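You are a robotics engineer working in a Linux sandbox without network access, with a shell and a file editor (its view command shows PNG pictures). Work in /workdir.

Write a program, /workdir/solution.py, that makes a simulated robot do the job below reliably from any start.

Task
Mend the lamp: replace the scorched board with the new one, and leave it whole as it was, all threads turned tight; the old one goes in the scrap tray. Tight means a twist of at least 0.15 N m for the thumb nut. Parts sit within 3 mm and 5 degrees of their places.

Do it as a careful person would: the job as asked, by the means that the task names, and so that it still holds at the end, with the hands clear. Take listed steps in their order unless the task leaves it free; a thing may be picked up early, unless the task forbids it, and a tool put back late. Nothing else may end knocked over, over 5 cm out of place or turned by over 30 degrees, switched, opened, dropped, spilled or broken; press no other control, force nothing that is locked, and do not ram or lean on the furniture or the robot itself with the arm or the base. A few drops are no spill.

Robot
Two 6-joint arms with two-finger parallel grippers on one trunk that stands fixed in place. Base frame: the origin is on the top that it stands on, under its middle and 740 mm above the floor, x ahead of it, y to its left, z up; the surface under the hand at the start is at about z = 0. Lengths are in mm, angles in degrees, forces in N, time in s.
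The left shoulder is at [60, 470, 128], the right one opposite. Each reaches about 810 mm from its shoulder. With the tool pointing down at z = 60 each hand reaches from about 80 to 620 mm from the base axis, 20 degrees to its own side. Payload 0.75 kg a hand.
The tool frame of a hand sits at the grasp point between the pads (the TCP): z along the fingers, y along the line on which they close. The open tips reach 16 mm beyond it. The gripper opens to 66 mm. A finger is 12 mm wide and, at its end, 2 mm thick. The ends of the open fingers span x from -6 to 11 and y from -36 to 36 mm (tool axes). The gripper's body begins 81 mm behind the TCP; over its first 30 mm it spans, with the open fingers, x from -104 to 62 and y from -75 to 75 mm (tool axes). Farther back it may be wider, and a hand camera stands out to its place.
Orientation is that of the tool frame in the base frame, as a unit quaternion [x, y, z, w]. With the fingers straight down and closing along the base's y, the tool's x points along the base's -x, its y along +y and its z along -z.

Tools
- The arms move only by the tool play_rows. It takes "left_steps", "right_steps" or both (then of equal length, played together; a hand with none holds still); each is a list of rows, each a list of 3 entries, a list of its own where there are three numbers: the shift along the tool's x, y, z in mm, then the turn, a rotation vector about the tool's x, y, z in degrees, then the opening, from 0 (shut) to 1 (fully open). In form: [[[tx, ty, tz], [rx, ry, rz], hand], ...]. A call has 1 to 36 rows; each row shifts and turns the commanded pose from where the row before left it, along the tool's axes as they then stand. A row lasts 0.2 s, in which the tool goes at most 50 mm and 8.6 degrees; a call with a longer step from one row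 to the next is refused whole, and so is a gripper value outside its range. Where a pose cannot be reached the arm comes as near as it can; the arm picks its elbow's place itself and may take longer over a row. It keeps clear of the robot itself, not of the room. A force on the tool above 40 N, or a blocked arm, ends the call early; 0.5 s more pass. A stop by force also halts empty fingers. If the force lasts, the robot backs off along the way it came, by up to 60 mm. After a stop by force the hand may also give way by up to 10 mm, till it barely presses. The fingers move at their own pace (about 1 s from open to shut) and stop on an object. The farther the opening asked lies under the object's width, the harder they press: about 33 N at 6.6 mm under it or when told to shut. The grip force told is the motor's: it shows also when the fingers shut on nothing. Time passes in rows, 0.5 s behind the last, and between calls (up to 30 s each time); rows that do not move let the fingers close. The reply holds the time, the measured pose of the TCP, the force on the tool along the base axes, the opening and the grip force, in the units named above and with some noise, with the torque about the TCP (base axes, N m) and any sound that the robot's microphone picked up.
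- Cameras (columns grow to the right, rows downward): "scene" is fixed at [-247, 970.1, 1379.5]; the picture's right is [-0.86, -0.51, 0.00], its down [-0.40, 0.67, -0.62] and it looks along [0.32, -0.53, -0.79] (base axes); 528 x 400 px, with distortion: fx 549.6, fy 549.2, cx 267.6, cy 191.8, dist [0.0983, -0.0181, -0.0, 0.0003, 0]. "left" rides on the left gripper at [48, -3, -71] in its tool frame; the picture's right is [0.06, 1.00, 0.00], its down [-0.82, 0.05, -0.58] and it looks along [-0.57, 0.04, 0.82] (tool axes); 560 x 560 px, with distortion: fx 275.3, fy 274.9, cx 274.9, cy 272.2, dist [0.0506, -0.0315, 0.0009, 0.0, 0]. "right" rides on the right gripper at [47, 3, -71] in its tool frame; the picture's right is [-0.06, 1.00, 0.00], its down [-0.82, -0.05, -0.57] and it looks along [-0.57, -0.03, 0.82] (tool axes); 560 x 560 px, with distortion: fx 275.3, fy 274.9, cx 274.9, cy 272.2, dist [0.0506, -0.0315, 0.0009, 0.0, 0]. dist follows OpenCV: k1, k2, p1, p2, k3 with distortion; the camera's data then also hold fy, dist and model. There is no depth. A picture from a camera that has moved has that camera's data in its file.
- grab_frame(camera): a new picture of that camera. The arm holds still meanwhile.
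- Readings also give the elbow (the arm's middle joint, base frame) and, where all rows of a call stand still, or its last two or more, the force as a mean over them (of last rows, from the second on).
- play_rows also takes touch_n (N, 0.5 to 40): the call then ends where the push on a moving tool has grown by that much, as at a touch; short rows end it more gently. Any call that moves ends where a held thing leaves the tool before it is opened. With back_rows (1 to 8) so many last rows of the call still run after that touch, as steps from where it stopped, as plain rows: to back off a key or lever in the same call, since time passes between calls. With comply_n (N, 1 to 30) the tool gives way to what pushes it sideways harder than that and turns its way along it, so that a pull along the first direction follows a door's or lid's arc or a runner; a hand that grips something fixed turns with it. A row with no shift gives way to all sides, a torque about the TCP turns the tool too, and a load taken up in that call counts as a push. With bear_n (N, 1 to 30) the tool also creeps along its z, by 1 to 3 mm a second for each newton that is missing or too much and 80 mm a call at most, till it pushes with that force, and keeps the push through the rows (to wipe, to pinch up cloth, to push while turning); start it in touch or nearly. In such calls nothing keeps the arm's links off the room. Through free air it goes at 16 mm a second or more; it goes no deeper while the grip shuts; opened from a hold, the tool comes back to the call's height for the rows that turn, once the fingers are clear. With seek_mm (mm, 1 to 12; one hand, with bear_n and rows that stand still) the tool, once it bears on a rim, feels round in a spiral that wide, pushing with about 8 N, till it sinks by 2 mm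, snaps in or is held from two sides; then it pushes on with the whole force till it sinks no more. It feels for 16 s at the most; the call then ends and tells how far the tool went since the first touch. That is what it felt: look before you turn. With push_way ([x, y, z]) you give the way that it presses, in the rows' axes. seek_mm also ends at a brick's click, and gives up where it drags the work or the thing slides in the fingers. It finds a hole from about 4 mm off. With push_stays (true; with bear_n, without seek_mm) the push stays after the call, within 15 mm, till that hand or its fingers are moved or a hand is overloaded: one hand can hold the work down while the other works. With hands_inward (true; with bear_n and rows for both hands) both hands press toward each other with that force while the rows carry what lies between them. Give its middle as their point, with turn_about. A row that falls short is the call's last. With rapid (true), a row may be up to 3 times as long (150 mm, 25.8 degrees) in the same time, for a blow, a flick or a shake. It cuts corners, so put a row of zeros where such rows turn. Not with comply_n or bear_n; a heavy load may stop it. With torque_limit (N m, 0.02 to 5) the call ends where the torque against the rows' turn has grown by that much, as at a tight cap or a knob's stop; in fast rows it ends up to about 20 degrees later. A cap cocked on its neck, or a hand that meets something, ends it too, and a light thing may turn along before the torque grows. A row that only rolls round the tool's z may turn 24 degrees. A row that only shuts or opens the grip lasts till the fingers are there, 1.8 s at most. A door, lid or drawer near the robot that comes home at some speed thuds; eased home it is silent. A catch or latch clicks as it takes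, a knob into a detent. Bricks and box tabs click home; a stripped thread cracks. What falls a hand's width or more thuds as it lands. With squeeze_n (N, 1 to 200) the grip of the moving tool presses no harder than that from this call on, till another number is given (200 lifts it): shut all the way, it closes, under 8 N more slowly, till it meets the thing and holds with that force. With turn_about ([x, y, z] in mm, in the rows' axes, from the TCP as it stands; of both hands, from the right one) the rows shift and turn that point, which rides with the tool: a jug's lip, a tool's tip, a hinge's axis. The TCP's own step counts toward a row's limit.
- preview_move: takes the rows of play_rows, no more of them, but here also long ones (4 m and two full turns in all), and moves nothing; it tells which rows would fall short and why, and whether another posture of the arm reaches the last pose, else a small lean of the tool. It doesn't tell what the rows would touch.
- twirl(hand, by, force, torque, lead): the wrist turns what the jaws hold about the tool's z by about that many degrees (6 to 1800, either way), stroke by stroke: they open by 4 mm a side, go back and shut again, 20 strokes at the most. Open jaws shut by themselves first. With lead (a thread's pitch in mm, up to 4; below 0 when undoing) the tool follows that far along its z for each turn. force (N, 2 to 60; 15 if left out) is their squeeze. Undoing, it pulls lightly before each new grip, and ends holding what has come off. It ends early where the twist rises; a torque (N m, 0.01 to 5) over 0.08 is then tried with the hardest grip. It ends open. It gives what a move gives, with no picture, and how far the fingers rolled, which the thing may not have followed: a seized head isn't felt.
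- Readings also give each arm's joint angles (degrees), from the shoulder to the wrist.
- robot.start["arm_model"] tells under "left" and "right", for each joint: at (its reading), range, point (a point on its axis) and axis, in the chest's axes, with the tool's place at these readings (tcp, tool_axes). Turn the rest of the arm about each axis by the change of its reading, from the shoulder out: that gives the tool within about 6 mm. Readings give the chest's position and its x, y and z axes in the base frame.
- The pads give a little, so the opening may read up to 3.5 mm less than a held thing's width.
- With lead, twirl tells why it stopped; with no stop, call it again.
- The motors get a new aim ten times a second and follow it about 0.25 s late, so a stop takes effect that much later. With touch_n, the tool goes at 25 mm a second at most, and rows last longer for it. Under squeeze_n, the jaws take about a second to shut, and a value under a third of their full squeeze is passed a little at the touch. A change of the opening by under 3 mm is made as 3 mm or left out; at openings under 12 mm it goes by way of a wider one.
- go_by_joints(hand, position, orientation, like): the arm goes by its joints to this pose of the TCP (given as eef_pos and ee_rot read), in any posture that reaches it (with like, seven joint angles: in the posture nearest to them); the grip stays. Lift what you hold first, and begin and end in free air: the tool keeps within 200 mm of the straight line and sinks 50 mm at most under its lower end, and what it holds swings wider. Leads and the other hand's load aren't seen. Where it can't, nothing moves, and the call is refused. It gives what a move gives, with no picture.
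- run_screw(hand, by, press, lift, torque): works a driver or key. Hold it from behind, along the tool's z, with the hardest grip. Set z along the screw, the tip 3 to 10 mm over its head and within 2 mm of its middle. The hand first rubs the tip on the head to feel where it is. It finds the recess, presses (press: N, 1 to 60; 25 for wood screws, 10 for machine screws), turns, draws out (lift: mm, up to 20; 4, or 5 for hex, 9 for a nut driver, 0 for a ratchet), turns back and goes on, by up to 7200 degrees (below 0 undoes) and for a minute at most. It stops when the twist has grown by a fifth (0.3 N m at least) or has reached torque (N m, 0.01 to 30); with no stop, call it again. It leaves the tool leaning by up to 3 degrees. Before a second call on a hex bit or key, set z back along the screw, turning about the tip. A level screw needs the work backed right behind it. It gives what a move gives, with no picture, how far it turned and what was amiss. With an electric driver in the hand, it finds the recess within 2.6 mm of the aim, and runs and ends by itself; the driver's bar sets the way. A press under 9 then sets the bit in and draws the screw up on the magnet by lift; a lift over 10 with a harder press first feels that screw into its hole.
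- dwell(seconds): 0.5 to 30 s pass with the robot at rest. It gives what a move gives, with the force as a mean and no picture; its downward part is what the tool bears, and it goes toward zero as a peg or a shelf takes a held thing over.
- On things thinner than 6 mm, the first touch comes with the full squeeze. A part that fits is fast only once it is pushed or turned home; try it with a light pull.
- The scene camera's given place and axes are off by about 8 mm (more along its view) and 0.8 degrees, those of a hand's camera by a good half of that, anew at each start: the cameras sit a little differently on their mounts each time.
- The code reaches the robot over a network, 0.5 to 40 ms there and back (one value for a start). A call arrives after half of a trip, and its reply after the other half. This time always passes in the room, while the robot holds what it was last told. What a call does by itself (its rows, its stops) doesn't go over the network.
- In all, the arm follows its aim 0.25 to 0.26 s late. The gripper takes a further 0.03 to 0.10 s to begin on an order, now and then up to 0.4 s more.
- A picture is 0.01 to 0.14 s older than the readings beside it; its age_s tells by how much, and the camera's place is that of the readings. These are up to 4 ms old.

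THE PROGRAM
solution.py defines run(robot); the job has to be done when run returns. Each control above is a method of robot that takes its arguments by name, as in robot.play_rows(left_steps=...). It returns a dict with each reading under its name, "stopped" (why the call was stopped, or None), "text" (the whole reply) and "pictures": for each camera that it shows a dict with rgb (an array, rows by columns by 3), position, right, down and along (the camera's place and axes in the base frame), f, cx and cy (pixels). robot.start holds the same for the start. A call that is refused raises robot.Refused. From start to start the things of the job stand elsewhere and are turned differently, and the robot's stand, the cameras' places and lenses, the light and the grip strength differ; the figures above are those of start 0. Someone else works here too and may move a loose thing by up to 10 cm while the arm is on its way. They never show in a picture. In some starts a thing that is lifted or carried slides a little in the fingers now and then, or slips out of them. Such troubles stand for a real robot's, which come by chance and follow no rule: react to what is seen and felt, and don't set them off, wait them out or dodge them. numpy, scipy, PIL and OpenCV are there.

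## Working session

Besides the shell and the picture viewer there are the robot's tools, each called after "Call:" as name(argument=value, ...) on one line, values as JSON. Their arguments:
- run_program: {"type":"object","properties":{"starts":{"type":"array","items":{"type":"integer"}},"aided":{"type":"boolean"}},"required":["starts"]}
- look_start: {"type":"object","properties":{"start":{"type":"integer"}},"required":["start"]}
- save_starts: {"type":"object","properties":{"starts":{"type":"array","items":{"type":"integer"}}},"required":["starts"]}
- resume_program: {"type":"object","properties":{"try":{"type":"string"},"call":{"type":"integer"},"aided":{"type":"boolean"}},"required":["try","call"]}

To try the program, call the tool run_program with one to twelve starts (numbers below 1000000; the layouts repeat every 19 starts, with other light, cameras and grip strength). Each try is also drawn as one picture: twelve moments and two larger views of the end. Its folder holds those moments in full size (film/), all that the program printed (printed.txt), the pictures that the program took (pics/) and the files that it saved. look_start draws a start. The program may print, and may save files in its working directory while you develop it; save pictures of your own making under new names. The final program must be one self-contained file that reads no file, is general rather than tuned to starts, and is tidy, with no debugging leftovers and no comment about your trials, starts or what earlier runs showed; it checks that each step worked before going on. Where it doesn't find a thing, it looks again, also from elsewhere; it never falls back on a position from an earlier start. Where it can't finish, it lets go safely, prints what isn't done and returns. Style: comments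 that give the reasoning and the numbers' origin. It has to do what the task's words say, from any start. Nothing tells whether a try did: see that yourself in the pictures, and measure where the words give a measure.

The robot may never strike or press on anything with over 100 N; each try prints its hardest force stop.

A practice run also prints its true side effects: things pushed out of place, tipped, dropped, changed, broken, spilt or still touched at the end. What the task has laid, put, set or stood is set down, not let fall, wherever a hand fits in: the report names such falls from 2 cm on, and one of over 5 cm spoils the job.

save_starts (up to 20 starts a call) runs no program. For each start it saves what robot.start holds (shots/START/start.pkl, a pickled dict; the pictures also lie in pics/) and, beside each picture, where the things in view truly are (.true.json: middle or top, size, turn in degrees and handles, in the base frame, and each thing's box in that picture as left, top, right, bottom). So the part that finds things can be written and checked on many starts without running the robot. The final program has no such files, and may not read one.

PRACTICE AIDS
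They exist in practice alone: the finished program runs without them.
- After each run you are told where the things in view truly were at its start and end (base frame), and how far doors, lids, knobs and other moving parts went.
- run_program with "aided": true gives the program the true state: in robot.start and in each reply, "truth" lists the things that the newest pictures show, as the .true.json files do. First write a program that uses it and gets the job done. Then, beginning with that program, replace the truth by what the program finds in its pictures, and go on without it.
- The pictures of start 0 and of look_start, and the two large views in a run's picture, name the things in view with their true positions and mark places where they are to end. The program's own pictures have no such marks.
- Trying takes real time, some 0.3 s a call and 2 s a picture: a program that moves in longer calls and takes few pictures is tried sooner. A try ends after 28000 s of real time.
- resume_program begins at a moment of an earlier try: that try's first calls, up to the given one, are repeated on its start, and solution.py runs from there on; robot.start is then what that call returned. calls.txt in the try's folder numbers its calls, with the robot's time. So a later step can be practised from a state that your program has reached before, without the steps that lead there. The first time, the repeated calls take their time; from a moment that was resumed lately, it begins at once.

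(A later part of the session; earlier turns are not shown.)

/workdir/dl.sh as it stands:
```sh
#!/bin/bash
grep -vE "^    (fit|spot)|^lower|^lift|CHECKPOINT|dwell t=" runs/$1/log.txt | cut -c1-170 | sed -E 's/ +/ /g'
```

```bash
cd /workdir; for d in runs/049_*; do echo "== $d"; grep -hE "Could not|Not done|twists|drawn|Traceback|fallen|^slide" $d/log.txt | cut -c1-190; done
```

```text
== runs/049_start222
slide left 0 [313.04  35.14   0.     0.     0.   -69.08] [283.04 105.14   0.     0.     0.   -69.08]
twists [0.35] 19.6
twists [0.3] 20.2
== runs/049_start223
twists [0.33] 19.7
twists [0.25, 0.22, 0.3] 19.1
== runs/049_start224
Could not take off the reflector: stopped in row 9 (left hand): the held thing left the tool; the commanded pose is now the measured one.
Could not turn the first nut tight: the first nut does not go on.
twists [0.29] 19.9
twists [0.34] 20.2
== runs/049_start225
twists [0.1, 0.13, 0.01, -0.08, 0.12, 0.14, 0.27] 19.1
twists [0.37] 19.4
== runs/049_start226
slide left 0 [300.46  59.88   0.     0.     0.   -84.38] [280.46  99.88   0.     0.     0.   -84.38]
twists [0.4] 19.9
Could not turn the second nut tight: the second nut does not go on.
Could not turn the second nut tight: the second nut is not between the fingers.
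Could not turn the second nut tight: the fingers do not get to the second nut.
Could not turn the second nut tight: the fingers do not get to the second nut.
twists [0.23, 0.3] 19.2
== runs/049_start227
twists [0.27] 19.2
twists [0.25, 0.25, 0.19] 20.4
== runs/049_start228
Could not fit the new board: stopped in row 5 (left hand): the held thing left the tool; the commanded pose is now the measured one.
    fallen c356 new board 0.82 339 [240.1  295.09  11.63] 85.8 80.2 12.78s
    fallen c387 new board 0.57 254 [240.26 283.44  12.69] 116.5 82.6 12.84s
Could not fit the new board: the new board is not to be seen.
    fallen c417 new board 0.68 294 [239.93 283.3   12.29] 116.5 83.8 12.05s
    fallen c448 new board 0.89 351 [226.8  277.49   2.21] 117.4 177.2 12.32s
twists [0.27] 19.4
Could not turn the second nut tight: the second nut does not go on.
twists [0.32] 19.2
== runs/049_start229
slide left 0 [349.03  74.13   0.     0.     0.   -80.75] [309.03 114.13   0.     0.     0.   -80.75]
twists [0.31] 19.2
twists [0.31] 20.0
== runs/049_start230
slide left 0 [425.88  65.25   0.    -0.    -0.   -92.75] [375.88 145.25   0.    -0.    -0.   -92.75]
Could not put back the lens: stopped in row 9 (left hand): the held thing left the tool; the commanded pose is now the measured one.
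twists [-0.03, 0.01, 0.19, 0.28] 19.2
twists [-0.02, 0.05, 0.2, 0.32] 19.2
== runs/049_start233
Could not fit the new board: stopped in row 3 (left hand): the force on the tool passed its limit at 42 N (the readings are from after the stop); the commanded pose is now the measured one.
drawn [-1.6  -0.56 -0.18 -0.1   0.18 -0.38] [1.3, 11.5, 16.8]
twists [0.3] 19.0
twists [0.35] 19.7
== runs/049_start235
slide right 45 [ 430.48  -34.14    0.     -0.     -0.   -124.56] [ 350.48   45.86    0.     -0.     -0.   -144.56]
Could not take off the lens: something lies under the lens.
Could not take off the lens: something lies under the lens.
Could not take off the lens: stopped in row 8 (left hand): the force on the tool passed its limit at 40 N (the readings are from after the stop); the commanded pose is now the measured one.
Could not take off the lens: stopped in row 8 (left hand): the force on the tool passed its limit at 40 N (the readings are from after the stop); the commanded pose is now the measured one.
Could not take off the lens: stopped in row 8 (left hand): the force on the tool passed its limit at 40 N (the readings are from after the stop); the commanded pose is now the measured one.
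Could not take off the lens: stopped in row 9 (left hand): the force on the tool passed its limit at 40 N (the readings are from after the stop); the commanded pose is now the measured one.
    fallen c350 lens 0.96 757 [302.73 347.68  24.72] -53.4 0.3 18.99s
Could not take off the lens: something lies under the lens.
Could not take off the reflector: the fingers do not get to the reflector.
Could not take off the reflector: the fingers do not get to the reflector.
Could not take off the reflector: the fingers do not get to the reflector.
Could not take off the reflector: the fingers do not get to the reflector.
Could not take off the reflector: the lamp case is not to be seen.
Could not take off the reflector: the fingers do not get to the reflector.
Could not take off the reflector: the fingers do not get to the reflector.
Could not take off the reflector: the fingers do not get to the reflector.
Not done: take off the reflector; lay the scorched board in the scrap tray; fit the new board; put back the reflector; put back the lens; turn the first nut tight; turn the second nut tight;
== runs/049_start237
Could not lay the scorched board in the scrap tray: the scorched board does not come off.
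twists [-0.03, 0.08, 0.21, 0.26] 19.2
twists [0.29] 19.6
```

```bash
cd /workdir; ls; wc -l src/*.py; cat src/f_job.py
```

```text
build.py
dev.py
dl.sh
dr.sh
dr2.sh
drop.py
drop2.py
ed.py
fit.py
fits.pkl
full.py
kin.py
lg.py
lib.py
mont.py
o.py
old
pics
pk.py
rs.sh
runs
shots
solution.py
src
start0
t1.py
t10.py
t11.py
t12.py
t13.py
t14.py
t15.py
t16.py
t17.py
t18.py
t19.py
t2.py
t20.py
t21.py
t22.py
t23.py
t24.py
t25.py
t26.py
t27.py
t3.py
t4.py
t5.py
t6.py
t7.py
t8.py
t9.py
v
x1.py
x2.py
x3.py
x4.py
x5.py
x5lib.py
x6.py
x7.py
x8.py
   98 src/a_base.py
  255 src/b_vision.py
  165 src/c_parts.py
  297 src/d_arm.py
   78 src/e_table.py
  725 src/f_job.py
 1618 total


# ---------------------------------------------------------------- the job

GRIP_Z = 18.0  # of the TCP over a part's underside: the fingertips then end 2 mm above what it lies on
NUT_HOME, NUT_LOOSE = 55.0, 61.0  # a nut's underside when tight, and on the stud's unthreaded end
CLEAR_OF_NUT = 38.0  # an opening with 8 mm to spare on either side, for the lamp creeps by up to 4 mm
STROKE = 155.0  # the wrist rolls 175 degrees either way; on the left arm a rising angle undoes a nut
THREAD = 2020.0  # degrees: a nut rises by 1 mm a turn, and by 5.6 mm in all

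# Grips, the plain one first: mm off the part's middle, mm less deep, degrees askew, and which side is up.
MAKESHIFTS = sorted(itertools.product((0, -15, 15, -35, 35), (0, 3, 6, 9), (0, -7, 7, -14, 14), (0, -90, 90, 180)),
                    key=lambda grip: np.abs(grip) @ [1 / 15, 1 / 3, 1 / 7, 1 / 90])

# How far a part may lie off its expected pose: mm along and degrees about its own axes.
LEVEL, ON_THREAD, ASKEW = (4, 4, 1.5, 0.15, 0.15, 3), (4, 4, 3, 0.1, 0.1, 0.1), (10, 10, 10, 4, 4, 4)
FALLEN = (10, 10, 15, 15, 8, 5)
IN_FINGERS = (4, 1, 3, 1, 5, 1)  # the pads leave it free to slide and to turn between them
WIDE = (16, 10, 6, 3, 2, 2)

# Hand poses (see Arm.post) from which the camera covers the arm's part of the table, over all that stands there.
SURVEY = ((370, 45, 340, 20), (370, 70, 340, 20), (200, 85, 320, 0), (200, 45, 320, 0),
          (230, 15, 320, 0), (200, -15, 320, 0), (370, 5, 340, 20))


class Job:
    def __init__(self, robot):
        self.left, self.right = Arm(robot, "left"), Arm(robot, "right")
        self.case = Part("lamp case", [CASE_BOX], case_edges, 360)
        self.old = Part("scorched board", [BOARD_BOX], board_edges, 180, is_white, BOARD_ENDS, board_askew)
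        self.new = Part("new board", [BOARD_BOX], board_edges, 180, is_green, BOARD_MIDDLE, board_askew)
        self.reflector = Part("reflector", REFLECTOR_BARS, reflector_edges, 180, is_white, None, reflector_askew)
        self.lens = Part("lens", [FLANGE_BOX, DOME_BOX], lens_edges, 360, is_red, None, lens_edges)
        self.nuts = [Part(name, [NUT_BOX], nut_edges, 15) for name in ("first nut", "second nut")]
        self.tray = Part("scrap tray", TRAY_WALLS, tray_edges, 180, is_yellow, [TRAY_BOX])
        self.parts = [self.case, self.old, self.new, self.reflector, self.lens, self.tray] + self.nuts
        self.seats = {self.old: shift(z=CASE_TOP), self.reflector: shift(z=CASE_TOP), self.lens: shift(z=50),
                      self.nuts[0]: shift(-STUD_X, 0, NUT_HOME), self.nuts[1]: shift(STUD_X, 0, NUT_HOME)}
        for part, seat in self.seats.items():
            part.on, part.local = self.case, seat
        self.seats[self.new] = self.seats[self.old]
        self.wound = dict.fromkeys(self.nuts, THREAD)  # degrees by which each nut is turned on
        self.between = Part("room for passing a board from hand to hand", [((0, 0, 0), (130, 110, 0))], None, 180)
        self.between.put(shift(250))
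        self.table = None
        self.slides = []  # by which arm, where along it and from where the lamp was slid

    # ------------------------------------------------------------ seeing

    def known(self):
        return [part for part in self.parts if part.local is not None and (part.on is not self.case or self.case.local is not None)]

    def lying(self, but=None):
        return [part for part in self.known() if part.on is None and part is not but]

    def load(self, arm):
        return next((part for part in self.parts if part.on is arm), None)

    def fit(self, picture, part, guess, sigma, reaches=(10, 6, 3, 2, 2), alone=False, start=None):
        """Fit a part with (unless alone) all that sits on it, leaving out the edges that other parts hide."""
        poses = {other: inv(guess) @ other.pose for other in self.known()}
        poses.update({other: other.local for other in self.parts if other.on is part})
        poses[part] = np.eye(4)

        def edges(eye):
            rows = []
            for one, at in poses.items():
                if one is part or (one.on is part and not alone):
                    covers = [(inv(at) @ pose, other.boxes) for other, pose in poses.items()
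                              if other is not one and (guess @ pose)[2, 3] > (guess @ at)[2, 3] - 1]
                    own_eye = apply(inv(at), eye)
                    own = (sigma in (ASKEW, FALLEN) and one is part and one.edges_askew) or one.edges
                    rows.append(placed(unhidden(own(own_eye), own_eye, covers), at))
            return np.vstack(rows)

        return fit_pose([(one, one.pose, edges) for one in np.atleast_1d(picture)], guess, sigma, reaches, start)

    def hunt(self, picture, part, guess, sigma, reaches=(10, 6, 3, 2, 2), jolts=()):
        """Edges may catch on their neighbours: a doubtful fit starts again a little off, till none is better."""
        best = self.fit(picture, part, guess, sigma, reaches)
        loose = np.diag(sigma * TO_RADIANS)[np.array(sigma) >= 3]
        jolts = list(jolts) + [twist(side * row) for row in loose for side in (-1.3, 1.3)]
        for _ in range(4):
            if best.share > SURE:
                break
            better = max(self.fit(picture, part, guess, sigma, reaches, start=best.pose @ jolt) for jolt in jolts)
            if better.share * better.count < 1.05 * best.share * best.count + 1:
                break
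            best = better
        return best

    def see(self, picture, part):
        """Bring a resting part's pose up to date. False if the picture does not show it near there."""
        if tilt_of(part.pose) > 0.5:  # one view does not fix a pose that may be anyhow, so the earlier ones join in
            views = part.views + [picture]
            pose = self.fit(views, part, part.pose, ASKEW, (6, 3, 2, 2)).pose
            part.put(pose, views=views)
            return self.fit(picture, part, pose, ASKEW, (2,)).share > 0.4
        fit = self.hunt(picture, part, part.pose, ON_THREAD if part in self.nuts and part.on is self.case else LEVEL)
        # In poor light fewer edges show; they will do if they lie just where they were expected.
        if fit.share < (0.4 if np.linalg.norm(gap(fit.pose, part.pose)[:3]) < 2 else GOOD):
            return False
        if part is self.case:  # what sits on it has 0.75 mm of play, so its own edges have the last word
            fit = self.fit(picture, part, fit.pose, (0.5, 0.5, 0.1, 0.1, 0.1, 0.2), (2, 2), alone=True)
        part.put(levelled(fit.pose, fit.pose[2, 3]), part.on)
        return True

    def spot(self, picture, part, around, span, sigma=LEVEL):
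        """Search a picture for a part within span of around and at its height: first by colour, then by its edges."""
        mark = self.lens if part is self.case and self.lens.on is part else part
        top = around[2, 3] + mark.size[2] - 2 + (mark.local[2, 3] if mark is not part else 0)
        others = [(other.pose, other.boxes) for other in self.known()
                  if other.on in (self.left, self.right) or (other is not part and other.edges is part.edges)]
        guess, score = find_patch([picture], mark.colour, mark.patch, shift(*around[:2, 3], top), span,
                                  range(0, min(180, part.period), 5), others)
        if score < 0.25:
            return Fit(around)
        guess = flat(*guess[:2, 3], yaw_of(around) + wrap(yaw_of(guess) - yaw_of(around), 180), around[2, 3])
        # The colour leaves a part's place uncertain lengthwise when an end is hidden.
        best = self.hunt(picture, part, guess, sigma, WIDE, [shift(along * mark.size[0]) for along in (-0.1, 0.1)])
        if mark is self.lens:  # only the lens tells its ends apart
            best = max(best, self.fit(picture, part, best.pose @ spin("z", 180), sigma, (6, 3, 2, 2)))
        return best

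    def view(self, arm, place, height, angle, lean=0.0):
        """A picture of place from height, turned by angle from the arm's outward direction."""
        lean += np.interp(arm.out(place), (130, 260, 380, 630), (-25, 0, 0, 28))  # keeps the wrist within its reach
        ahead = 0.27 * height - 30  # 15 degrees ahead of the camera is clear of the fingers
        aside = 120 if self.load(arm) else 0
        arm.rise()
        arm.move(arm.facing(place, 40, lean) @ spin("z", angle) @ shift(-ahead, aside, height - 40) @ DOWN, rest=1)
        return arm.look()

    def sweep(self, arm):
        """Pictures of the arm's part of the table, one after the other."""
        arm.rise()
        for post in SURVEY:
            arm.move(arm.post(*post), rest=1)
            yield arm.look()

    def spot_anywhere(self, pictures, part, sigma=LEVEL):
        fits = [self.spot(picture, part, shift(*picture.hand[:2, 3]), 400, sigma) for picture in pictures]
        return max([fit for fit in fits if fit.share > GOOD] or fits)

    def spot_fallen(self, pictures, part):
        """Search for a part that may lean on something or lie on it, which takes views from several sides."""
        others = [other for other in self.known() if other is not part]
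        covers = [(other.pose, other.boxes + other.patch) for other in others]
        face, side = ([((0, 0, 0), part.size[axes] / 2)] for axes in ([0, 1, 2], [0, 2, 1]))
        side_colour = is_red if part is self.lens else is_white
        centre, fits = shift(z=part.size[2] / 2), []
        for colour, boxes, left_out in ((part.colour, part.patch, []), (side_colour, side, []), (is_other, face, covers)):
            patches = [find_patch(pictures, colour, boxes, shift(*part.pose[:2, 3], z), 160, range(0, 180, 5), left_out)
                       for z in range(10, 85, 12)]
            for middle, _ in sorted(patches, key=lambda patch: patch[1])[-2:]:  # the heights at which the views agree best
                for pitch, roll in itertools.product((-12, 0, 12), range(-100, 101, 25)):
                    guess = middle @ shift(z=-8) @ spin("y", pitch) @ spin("x", roll) @ inv(centre)
                    fits.append(self.fit(pictures, part, guess, FALLEN, WIDE))
        # The two boards have the same edges.
        fits = [fit for fit in fits if all(apart(fit.pose, other.pose) > 25 for other in others if other.edges is part.edges)]
        best = (0, Fit(part.pose))
        for fit, angle, flip in itertools.product(sorted(fits, reverse=True)[:8], range(0, part.period, 180), (0, 180)):
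            guess = fit.pose @ centre @ spin("z", angle) @ spin("x", flip) @ inv(centre)
            pose = self.fit(pictures, part, guess, FALLEN, WIDE).pose
            each = [self.fit(picture, part, pose, ASKEW, (3, 2)) for picture in pictures]
            share, count = np.mean([one.share for one in each]), sum(one.count for one in each)
            # Face down a part has fewer edges to bear out; the reflector is the same either way, and counts as face up.
            best = max(best, (share ** 3 * count * (1 + 0.1 * np.sign(pose[2, 2])), Fit(pose, share, count)))
        return best[1]

    def search(self, arm, part):
        """Find a part that is not where it was: from above its last place, from two sides, then everywhere."""
        pictures, fit = [], Fit(None)
        for angle in (0, 70, -70) if part.local is not None else ():
            pictures.append(self.view(arm, part.pose, 270, angle))
            fit = max(fit, self.spot(pictures[-1], part, levelled(part.pose, 0), 160), key=lambda fit: fit.share)
            if fit.share > (SURE if part.edges_askew else GOOD):
                break
        else:
            fallen = self.spot_fallen(pictures, part) if part.edges_askew and pictures else fit
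            if fallen.share > max(GOOD, fit.share):
                return part.put(fallen.pose, views=pictures)
        if fit.share < GOOD:
            fit = self.spot_anywhere(list(self.sweep(arm)), part)
        if fit.share < GOOD:
            raise Mishap("the %s is not to be seen" % part.name)
        part.put(levelled(fit.pose, 0))

    def sight(self, arm, part, hover):
        """Go to hover and look at the part. True if it is still about where it was, else it is searched for."""
        before = part.pose
        arm.travel(hover)
        if self.see(arm.look(), part):
            return apart(before, part.pose) < 8
        self.search(arm, self.case if part.on is self.case else part)
        return False

    def find(self, arm, part, hover):
        """Bring the hand to hover(), a pose that depends on the part's, with the part in sight."""
        if not any(self.sight(arm, part, hover()) for _ in range(4)):
            raise Mishap("the %s is not where it should be" % part.name)

    def sight_past(self, arm, part, pose, ahead, aside, above):
        """A load hides what is under it, so the part that it goes to is sighted from beside the hand's pose there."""
        hover = min((pose @ DOWN @ shift(ahead, y, above) @ DOWN for y in (-aside, aside)), key=arm.out)
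        hover = inv(part.pose) @ hover
        self.find(arm, part, lambda: part.pose @ hover)

    def calibrate(self, arm, part):
        """Look at a part from five sides, and learn from that where the hand truly is. Returns the pictures."""
        pictures, views = [], []
        for along, height, angle, lean in ((0, 230, 0, 0), (-40, 180, 80, 0), (40, 190, -80, 0),
                                           (40, 170, 35, 8), (-40, 160, -35, -5)):
            pictures.append(self.view(arm, part.pose @ shift(along), height, angle, lean))
            fit = self.spot(pictures[-1], part, part.pose, 130, ASKEW)
            if fit.share > GOOD:
                views.append((pictures[-1], fit))
                part.put(levelled(fit.pose, 0))
        # A view that hides the lettering may take the lamp the wrong way round.
        views = [(picture, fit) for picture, fit in views if fit.pose[:3, 0] @ max(v[1] for v in views).pose[:3, 0] > 0]
        pose = arm.calibrate(views) if len(views) >= 4 else None
        if pose is None:
            raise Mishap("the views of the %s do not agree" % part.name)
        part.put(pose)
        return pictures

    def get_ready(self, arm, part):
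        """Find a part with an arm that is not yet calibrated, and calibrate the arm on it."""
        if arm.mount_firmness is None:
            arm.find_mount()
        pictures = list(self.sweep(arm))
        fit = self.spot_anywhere(pictures, part, ASKEW)
< truncated lines 304-492 >
...t)
        raise Mishap("the %s cannot be gripped squarely" % part.name)

    def lower(self, arm, part, place, heights, stride, slack):
        """Lower the held part to these heights over place, and see at each that nothing holds either end up."""
        for height in heights:
            arm.move(shift(z=height) @ place @ inv(part.local), stride, 1)
            self.check_load(arm, part)
            ends = apply(part.pose, np.outer([-0.4, 0.4], [part.size[0], 0, 0]))
            print("lower", part.name, height, ends[:, 2] - place[2, 3], gap(shift(z=max(height, 0)) @ place, part.pose) * D)  #DBG
            if ends[:, 2].max() - place[2, 3] > max(height, 0) + slack:
                return False
        return True

    def let_go(self, arm, part, by=18.0):
        pose = part.pose
        arm.grip(arm.width + by)
        part.put(pose)
        arm.move(arm.aimed @ shift(z=-45), 8, 1)

    def set_down(self, arm, part, place):
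        """Set the held part down on a level place, pressing on by 1.5 mm so that it is sure to rest."""
        places = [place @ spin("z", angle) for angle in range(0, 360, min(part.period, 180))]
        place = places[arm.handiest([place @ inv(part.local) for place in places])]
        arm.travel(shift(z=30) @ place @ inv(part.local))
        self.check_load(arm, part)
        if not self.lower(arm, part, place, (6, -1.5), 4, 4.5):
            self.table.bare &= ~self.table.under(place, part.size, 20)
            raise Mishap("something lies under the " + part.name)
        self.let_go(arm, part)
        part.put(place)
        if not self.see(arm.look(), part):
            raise Mishap("the %s does not lie where it was put" % part.name)

    def lay_aside(self, part, out, bearing):
        """Take a part off the lamp and lay it on the left arm's own side, near a post of that arm."""
        self.hold(self.left, part)
        place = self.table.place_for(part, self.lying() + [self.between], [self.left], self.left.post(out, bearing, 0))
        self.set_down(self.left, part, place)

    def seat(self, part, seat, tips):
        """Put a part over the pins or studs that end at the height tips, down to seat in the case's frame."""
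        arm, case = self.left, self.case
        self.hold(arm, part)
        seats = [seat @ spin("z", angle) for angle in range(0, 360, part.period)]
        seat = seats[arm.handiest([case.pose @ seat @ inv(part.local) for seat in seats])]
        depth = tips - seat[2, 3]

        def over(height):
            return case.pose @ seat @ shift(z=height) @ inv(part.local)

        if part in self.nuts:
            self.sight_past(arm, case, over(0), 14, 0, 31)
        else:
            self.sight_past(arm, case, over(0), -77, 75, TRAVEL_Z - GRIP_Z - seat[2, 3])
        self.check_load(arm, part)
        arm.travel(over(depth + 4))
        self.check_load(arm, part)
        # Any move lands up to 0.8 mm off, which is all the play there is: so the aim is mended again on the tips.
        arm.settle(over(depth + 3), 0.6, 1.0, 0.45 * part.size[0])
        arm.settle(over(depth - 1.5), 0.45, 2.0, 0.45 * part.size[0], 4)
        # A nut that stands on the stud's chamfer is only 2.4 mm too high.
        heights, slack = ((-1.5,), 1.5) if part in self.nuts else ((depth - 8.5, -1.5), 4.3)
        if not self.lower(arm, part, case.pose @ seat, heights, 2, slack):
            raise Mishap("the %s does not go on" % part.name)
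        self.let_go(arm, part)
        part.put(case.pose @ seat, case)
        picture = arm.look()
        if not (self.see(picture, case) and self.see(picture, part) and apart(part.local, seat) < 2.5):
            part.put(part.pose)
            raise Mishap("the %s does not sit in its place" % part.name)
        part.local = seat

    # ------------------------------------------------------------ the nuts

    def follow_hand(self, nut):
        """A nut is round, so its axes are kept along the hand's."""
        nut.put(flat(*nut.pose[:2, 3], yaw_of(self.left.pose) + 180, nut.pose[2, 3]), self.case)

    def regrip(self, nut, roll, ahead=0.0):
        """Open, roll the wrist back, and shut on the nut again where the camera now shows it.

        The pads' middle lies 2 mm off the wrist's axis; gripped there (ahead), the nut bears a harder twist."""
        arm = self.left
        arm.grip(CLEAR_OF_NUT)
        arm.roll(roll)
        self.follow_hand(nut)
        if not self.see(arm.look(), nut):
            raise Mishap("the %s is not between the fingers" % nut.name)
        arm.settle(nut.pose @ shift(ahead, 0, GRIP_Z) @ DOWN, 0.9, 1.5, 5, 3)
        self.shut_on(arm, nut.name, 22)
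        print("regrip", round(nut.local[2, 3], 1), arm.width, gap(nut.pose @ shift(0, 0, GRIP_Z) @ DOWN, arm.pose)[:3])  #DBG

    def wind(self, nut, roll, **options):
        """Turn the gripped nut till the wrist reads roll, and count the turn. False if it was stopped early."""
        before = self.left.joints[5]
        done = self.left.roll(roll, **options)
        self.wound[nut] += before - (roll if done else self.left.joints[5])
        self.follow_hand(nut)
        return done

    def undo(self, nut):
        """Turn a nut off. Once free it may topple off the stud, so it is lifted without being let go."""
        arm = self.left
        self.approach(arm, nut)
        self.regrip(nut, 0, 2.0)
        self.wind(nut, 40, step=7)
        for _ in range(12):
            self.regrip(nut, -STROKE)
            self.wind(nut, STROKE)
            if self.wound[nut] < 0 and self.lift(arm, nut):
                return
        raise Mishap("the %s does not come off" % nut.name)

    def take_off(self, nut):
        if nut.on is self.case:
            self.bring_within_reach()
            self.undo(nut)
        self.lay_aside(nut, 270, -10)

    def is_tight(self, nut):
        """Turn on in small steps and read the twist that the nut bears.

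        Once home it stiffens by about 0.017 N m a degree, and the wrist's friction adds up to 0.07 N m to the
        reading. So 0.26 read is well over the 0.15 asked; so is 0.18 three times running, when the pads slip."""
        arm = self.left
        self.regrip(nut, arm.joints[5] if arm.joints[5] > -100 else 0, 2.0)
        twists = []
        for _ in range(12):
            arm.roll(arm.aim[5] - 3, rest=4)
            twists.append(arm.reply["left_wrist_torque"][2])
            print("   tw", twists[-1], "lag", round(arm.joints[5] - arm.command[5], 2), "at", round(arm.joints[5], 1), arm.width, arm.reply["left_ft_force"])  #DBG
            if twists[-1] >= 0.26 or min(twists[-3:] + [0] * (len(twists) < 3)) >= 0.18:
                break
        print("twists", twists, arm.width)  #DBG
        return twists[-1] >= 0.18

    def put_on(self, nut):
        arm, seat = self.left, self.seats[nut]
        if nut.on is not self.case:
            self.seat(nut, raised(seat, NUT_LOOSE), STUD_TOP)
            self.wound[nut] = 0.0
        self.approach(arm, nut)
        for _ in range(16):
            self.regrip(nut, STROKE)
            if nut.local[2, 3] > NUT_LOOSE - 1.5:  # a light push lets the thread catch
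                arm.move(shift(z=-1.5) @ arm.aimed)
            # A stop comes 0.25 s late, so the strokes that may bring the nut home go slowly.
            if not self.wind(nut, -STROKE, step=23 if self.wound[nut] < THREAD - 400 else 7, torque_limit=0.15):
                arm.grip(CLEAR_OF_NUT)
                arm.anchor()
                if self.is_tight(nut):
                    break
        else:
            raise Mishap("the %s does not get tight" % nut.name)
        arm.grip(CLEAR_OF_NUT)
        arm.rise()
        print("wound", self.wound[nut], nut.local[2, 3])  #DBG
        if self.wound[nut] < THREAD - 360 and nut.local[2, 3] > NUT_HOME + 1:
            self.undo(nut)
            raise Mishap("the %s binds before it is home" % nut.name)
        nut.local = seat

    # ------------------------------------------------------------ the lamp as a whole

    def slide(self, arm, along, place):
        """Take the closed lamp by lens and reflector, along mm from its middle, and slide it over the table to place."""
        case = self.case
        self.hand_over(arm)
        grips = [shift(along, 0, 55) @ spin("z", angle) @ DOWN for angle in (0, 180)]
        grip = grips[arm.handiest([case.pose @ grip for grip in grips])]
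        arm.grip(OPEN, 0)
        for attempt in range(5):  # it pivots between the narrow pads, so it may need a second grip
            self.find(arm, case, lambda: shift(z=55) @ case.pose @ grip)
            if apart(case.pose, place) < 8 + 2 * attempt and abs(wrap(yaw_of(case.pose) - yaw_of(place))) < 4 + attempt:
                return self.hand_over(self.left)
            arm.move(case.pose @ grip, 10, 1)
            self.shut_on(arm, "lamp", 52)
            try:
                arm.drag(place @ grip)
            finally:
                case.put(levelled(arm.pose @ inv(grip), 0))
                arm.grip(OPEN)
        raise Mishap("the lamp does not slide")

    def bring_within_reach(self):
        """Slide the lamp, by as little as will do, to where the left hand works well at both studs."""
        def within_reach(pose, spare=20):
            return all(NEAR + spare < self.left.out(pose @ shift(x)) < FAR - spare for x in (-STUD_X, STUD_X))

        lamp = self.case.pose
        if within_reach(lamp, 0):
            return
        places = list(itertools.islice(self.table.slides(self.case, self.lying(self.case), within_reach, range(-30, 31, 10)), 200))
        for arm, place, along in itertools.product((self.left, self.right), places, (0, -45, 45)):
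            if all(NEAR < arm.out(pose @ shift(along)) < FARTHEST for pose in (lamp, place)):
                print("slide", arm.side, along, untwist(lamp) * D, untwist(place) * D)  #DBG
                self.slides.append((arm, along, lamp))
                self.slide(arm, along, place)
                self.calibrate(self.left, self.case)
                return
        raise Mishap("the lamp cannot be brought within reach")

    def slide_back(self):
        while self.slides:
            self.slide(*self.slides[-1])
            self.slides.pop()

    def is_scrapped(self):
        corners = apply(inv(self.tray.pose) @ self.old.pose, self.old.corners())
        return (abs(corners) < self.tray.size * [0.5, 0.5, 1.5]).all()

    def scrap(self):
        """Lay the old board in the tray: by the left hand if that reaches it, else by the right."""
        arm, old, tray = self.left, self.old, self.tray
        if tray.local is None or old.on is self.right or arm.out(tray.pose) > FAR - 10:
            if old.on is arm or (old.on is not self.right and self.right.out(old.pose) > FARTHEST):
                self.hand_over(arm)
                self.hold(arm, old)
                self.set_down(arm, old, self.table.place_for(old, self.lying(), [arm, self.right], shift(250), FARTHEST - 10))
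            arm = self.right
        if old.on is not arm:
            self.hand_over(arm)
            if self.is_scrapped() and not self.grips(arm, old, old.pose):  # it has slipped in, close to a wall
                return self.hand_over(self.left)
        self.hold(arm, old)
        places = [spin("z", angle) @ shift(z=TRAY_FLOOR) for angle in (0, 180)]
        place = places[arm.handiest([tray.pose @ place @ inv(old.local) for place in places])]
        self.sight_past(arm, tray, tray.pose @ place @ inv(old.local), -70, 60, 110)
        self.set_down(arm, old, tray.pose @ place)
        if not self.is_scrapped():
            raise Mishap("the %s is not in the tray" % old.name)
        self.hand_over(self.left)

    def finish(self):
        self.left.grip(OPEN)
        if not self.see(self.view(self.left, self.case.pose, 200, 0), self.case):
            self.search(self.left, self.case)
        self.left.withdraw()

    # ------------------------------------------------------------ the order of work

    def steps(self):
        first, second = self.nuts
        return [("find the lamp and the new board", self.survey),
                ("take off the first nut", lambda: self.take_off(first)),
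                ("take off the second nut", lambda: self.take_off(second)),
                ("take off the lens", lambda: self.lay_aside(self.lens, 420, 0)),
                ("take off the reflector", lambda: self.lay_aside(self.reflector, 360, 25)),
                ("lay the scorched board in the scrap tray", self.scrap),
                ("fit the new board", lambda: self.seat(self.new, self.seats[self.new], PIN_TOP)),
                ("put back the reflector", lambda: self.seat(self.reflector, self.seats[self.reflector], STUD_TOP)),
                ("put back the lens", lambda: self.seat(self.lens, self.seats[self.lens], STUD_TOP)),
                ("turn the first nut tight", lambda: self.put_on(first)),
                ("turn the second nut tight", lambda: self.put_on(second)),
                ("slide the lamp back to its place", self.slide_back),
                ("look the lamp over", self.finish)]

    def recover(self, afresh):
        """After a mishap: note what has left the fingers, and lift the hands clear. Afresh, also lay down their loads."""
        for arm in (self.left, self.right):
            load = self.load(arm)
            with contextlib.suppress(Mishap):  # the next try begins by rising too
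                arm.anchor()
                if load:
                    arm.grip(0)
                    if arm.width < load.width(inv(load.local)) - 5:
                        load.put(levelled(load.pose, 0))
                    elif afresh:
                        self.put_right(arm, load)
                if not self.load(arm):
                    arm.grip(max(arm.width + 12, CLEAR_OF_NUT))
                arm.rise()

    def give_up(self):
        """Put down what the hands hold, if need be by touch alone, and take them away."""
        for arm in (self.left, self.right):
            with contextlib.suppress(Mishap):
                if self.load(arm):
                    self.set_down(arm, self.load(arm), self.table.place_for(self.load(arm), self.lying(), [arm], arm.pose))
            with contextlib.suppress(Mishap):
                if self.load(arm):
                    arm.move(levelled(self.load(arm).pose, -2) @ inv(self.load(arm).local), 4, touch_n=15)
                    self.let_go(arm, self.load(arm))
                arm.withdraw()


def run(robot):
    job = Job(robot)
    steps = job.steps()
    mishaps = 0
    while steps and mishaps < 8:
        name, step = steps[0]
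        try:
            step()
            steps, mishaps = steps[1:], 0
        except Mishap as mishap:
            print("Could not %s: %s." % (name, mishap))
            mishaps += 1
            job.recover(afresh=mishaps % 3 == 0)
    if steps:
        job.give_up()
        print("Not done: " + "; ".join(name for name, _ in steps) + ".")
    else:
        print("The lamp is mended.")
```

```bash
cd /workdir; ./dl.sh 049_start235 | head -120
```

```text
STEP 0 find the lamp and the new board call 0 t 0
cal left 5 [ 0. -0.59 0.95 -1.23 0.03 -1.12 0.01 0.01 0.01 0.03 0.07 0.02 -8.07 -3.03 -1.3 ] 12.0
[('lamp case', array([ 430.48, -34.14, -124.56])), ('new board', array([251.16, 129.47, -76.57]))]
STEP 1 take off the first nut call 33 t 53
slide right 45 [ 430.48 -34.14 0. -0. -0. -124.56] [ 350.48 45.86 0. -0. -0. -144.56]
cal right 5 [-0. -0.08 -0.19 1.11 -1.3 -1.96 -0.01 -0.01 -0.01 -0.1 -0.07 -0.06 -7.44 11.52 1.8 ] 3.5
drag [-36.56 25.12 1. 1.32 0.51 6.2 ] [-4.5, -23.9, -0.2]
drag [ 1.47 -3.51 1.32 -0.02 0.87 -3.06] [-0.4, -20.3, -0.5]
drag [ 7.89 -4.38 1.49 -0.1 0.04 -1.79] [16.8, 17.5, -5.7]
drag [ 7.35 -3.68 1.29 0.03 -0.03 -2.29] [-1.9, -0.5, -8.7]
drag [ 7.4 -2.89 1.49 0.12 -0.28 -2.09] [6.8, 19.9, -0.2]
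drag [ 7.22 -3.17 1.37 0.05 -0.24 -1.99] [-3.9, 1.4, -6.6]
cal left 5 [-0. -0.08 -0.13 -1.28 1. -1. 0. -0. 0.02 -0.01 0.05 -0.01 -0.12 0.46 0. ] 9.9
regrip 55.7 20.4 [-1.69 1.68 -0.24]
regrip 55.3 20.2 [ 0.05 -0.09 0.21]
regrip 55.9 19.7 [-0.06 0.02 -1.34]
regrip 56.5 19.1 [-0.5 0.32 -0.04]
regrip 57.3 19.5 [ 0.43 -0.39 0.85]
regrip 58.1 19.7 [-0.47 0.11 0.85]
regrip 59.0 19.7 [-0.21 -0.12 0.62]
regrip 59.6 20.2 [-0.35 0.03 -0.72]
STEP 2 take off the second nut call 175 t 271
regrip 55.0 19.3 [-0.92 2.16 -0.37]
regrip 54.5 19.7 [-0.27 0.2 -0. ]
regrip 55.2 19.1 [-0.01 -0.03 0.09]
regrip 55.9 19.3 [-0.53 0.42 -0.27]
regrip 56.9 19.7 [-0.2 -0.31 -0.38]
regrip 58.0 19.9 [-0.08 0.04 0.1 ]
regrip 58.9 20.2 [-0.66 0.5 -0.32]
regrip 59.8 20.4 [ 0.39 -0.38 -0.59]
STEP 3 take off the lens call 245 t 373
Could not take off the lens: something lies under the lens.
STEP 3 take off the lens call 271 t 409
Could not take off the lens: something lies under the lens.
STEP 3 take off the lens call 283 t 422
 [call 289 play_rows t=431] {} stops so far: 1, the hardest at 40 N / stopped in row 8 (left hand): the force on the tool passed its limit at 40 N (the readings are from
Could not take off the lens: stopped in row 8 (left hand): the force on the tool passed its limit at 40 N (the readings are from after the stop); the commanded pose is no
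 [call 295 play_rows t=441] {} stops so far: 2, the hardest at 43 N / stopped in row 19 (left hand): the force on the tool passed its limit at 43 N (the readings are fro
STEP 3 take off the lens call 297 t 443
 [call 304 play_rows t=452] {} stops so far: 3, the hardest at 43 N / stopped in row 8 (left hand): the force on the tool passed its limit at 40 N (the readings are from
Could not take off the lens: stopped in row 8 (left hand): the force on the tool passed its limit at 40 N (the readings are from after the stop); the commanded pose is no
STEP 3 take off the lens call 309 t 458
 [call 315 play_rows t=464] {} stops so far: 4, the hardest at 43 N / stopped in row 8 (left hand): the force on the tool passed its limit at 40 N (the readings are from
Could not take off the lens: stopped in row 8 (left hand): the force on the tool passed its limit at 40 N (the readings are from after the stop); the commanded pose is no
STEP 3 take off the lens call 320 t 470
 [call 326 play_rows t=477] {} stops so far: 5, the hardest at 43 N / stopped in row 9 (left hand): the force on the tool passed its limit at 40 N (the readings are from
Could not take off the lens: stopped in row 9 (left hand): the force on the tool passed its limit at 40 N (the readings are from after the stop); the commanded pose is no
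STEP 3 take off the lens call 338 t 495
 fallen c350 lens 0.96 757 [302.73 347.68 24.72] -53.4 0.3 18.99s
 truth lamp lens [304.0, 345.0, 26.0] -54.0 0 
Could not take off the lens: something lies under the lens.
 [call 372 go_by_joints t=556] {'hand': 'left', 'position': [306.9681230859921, 343.0005977661772, 38.675610512362994], 'orientation': [0.43754431367388097, 0.8986361192
STEP 3 take off the lens call 376 t 560
STEP 4 take off the reflector call 388 t 573
Could not take off the reflector: the fingers do not get to the reflector.
STEP 4 take off the reflector call 477 t 714
Could not take off the reflector: the fingers do not get to the reflector.
STEP 4 take off the reflector call 565 t 849
Could not take off the reflector: the fingers do not get to the reflector.
STEP 4 take off the reflector call 653 t 984
Could not take off the reflector: the fingers do not get to the reflector.
STEP 4 take off the reflector call 741 t 1120
Could not take off the reflector: the lamp case is not to be seen.
STEP 4 take off the reflector call 819 t 1238
Could not take off the reflector: the fingers do not get to the reflector.
STEP 4 take off the reflector call 907 t 1377
Could not take off the reflector: the fingers do not get to the reflector.
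STEP 4 take off the reflector call 995 t 1513
Could not take off the reflector: the fingers do not get to the reflector.
Not done: take off the reflector; lay the scorched board in the scrap tray; fit the new board; put back the reflector; put back the lens; turn the first nut tight; turn t
END call 1085 t 1654.9
```

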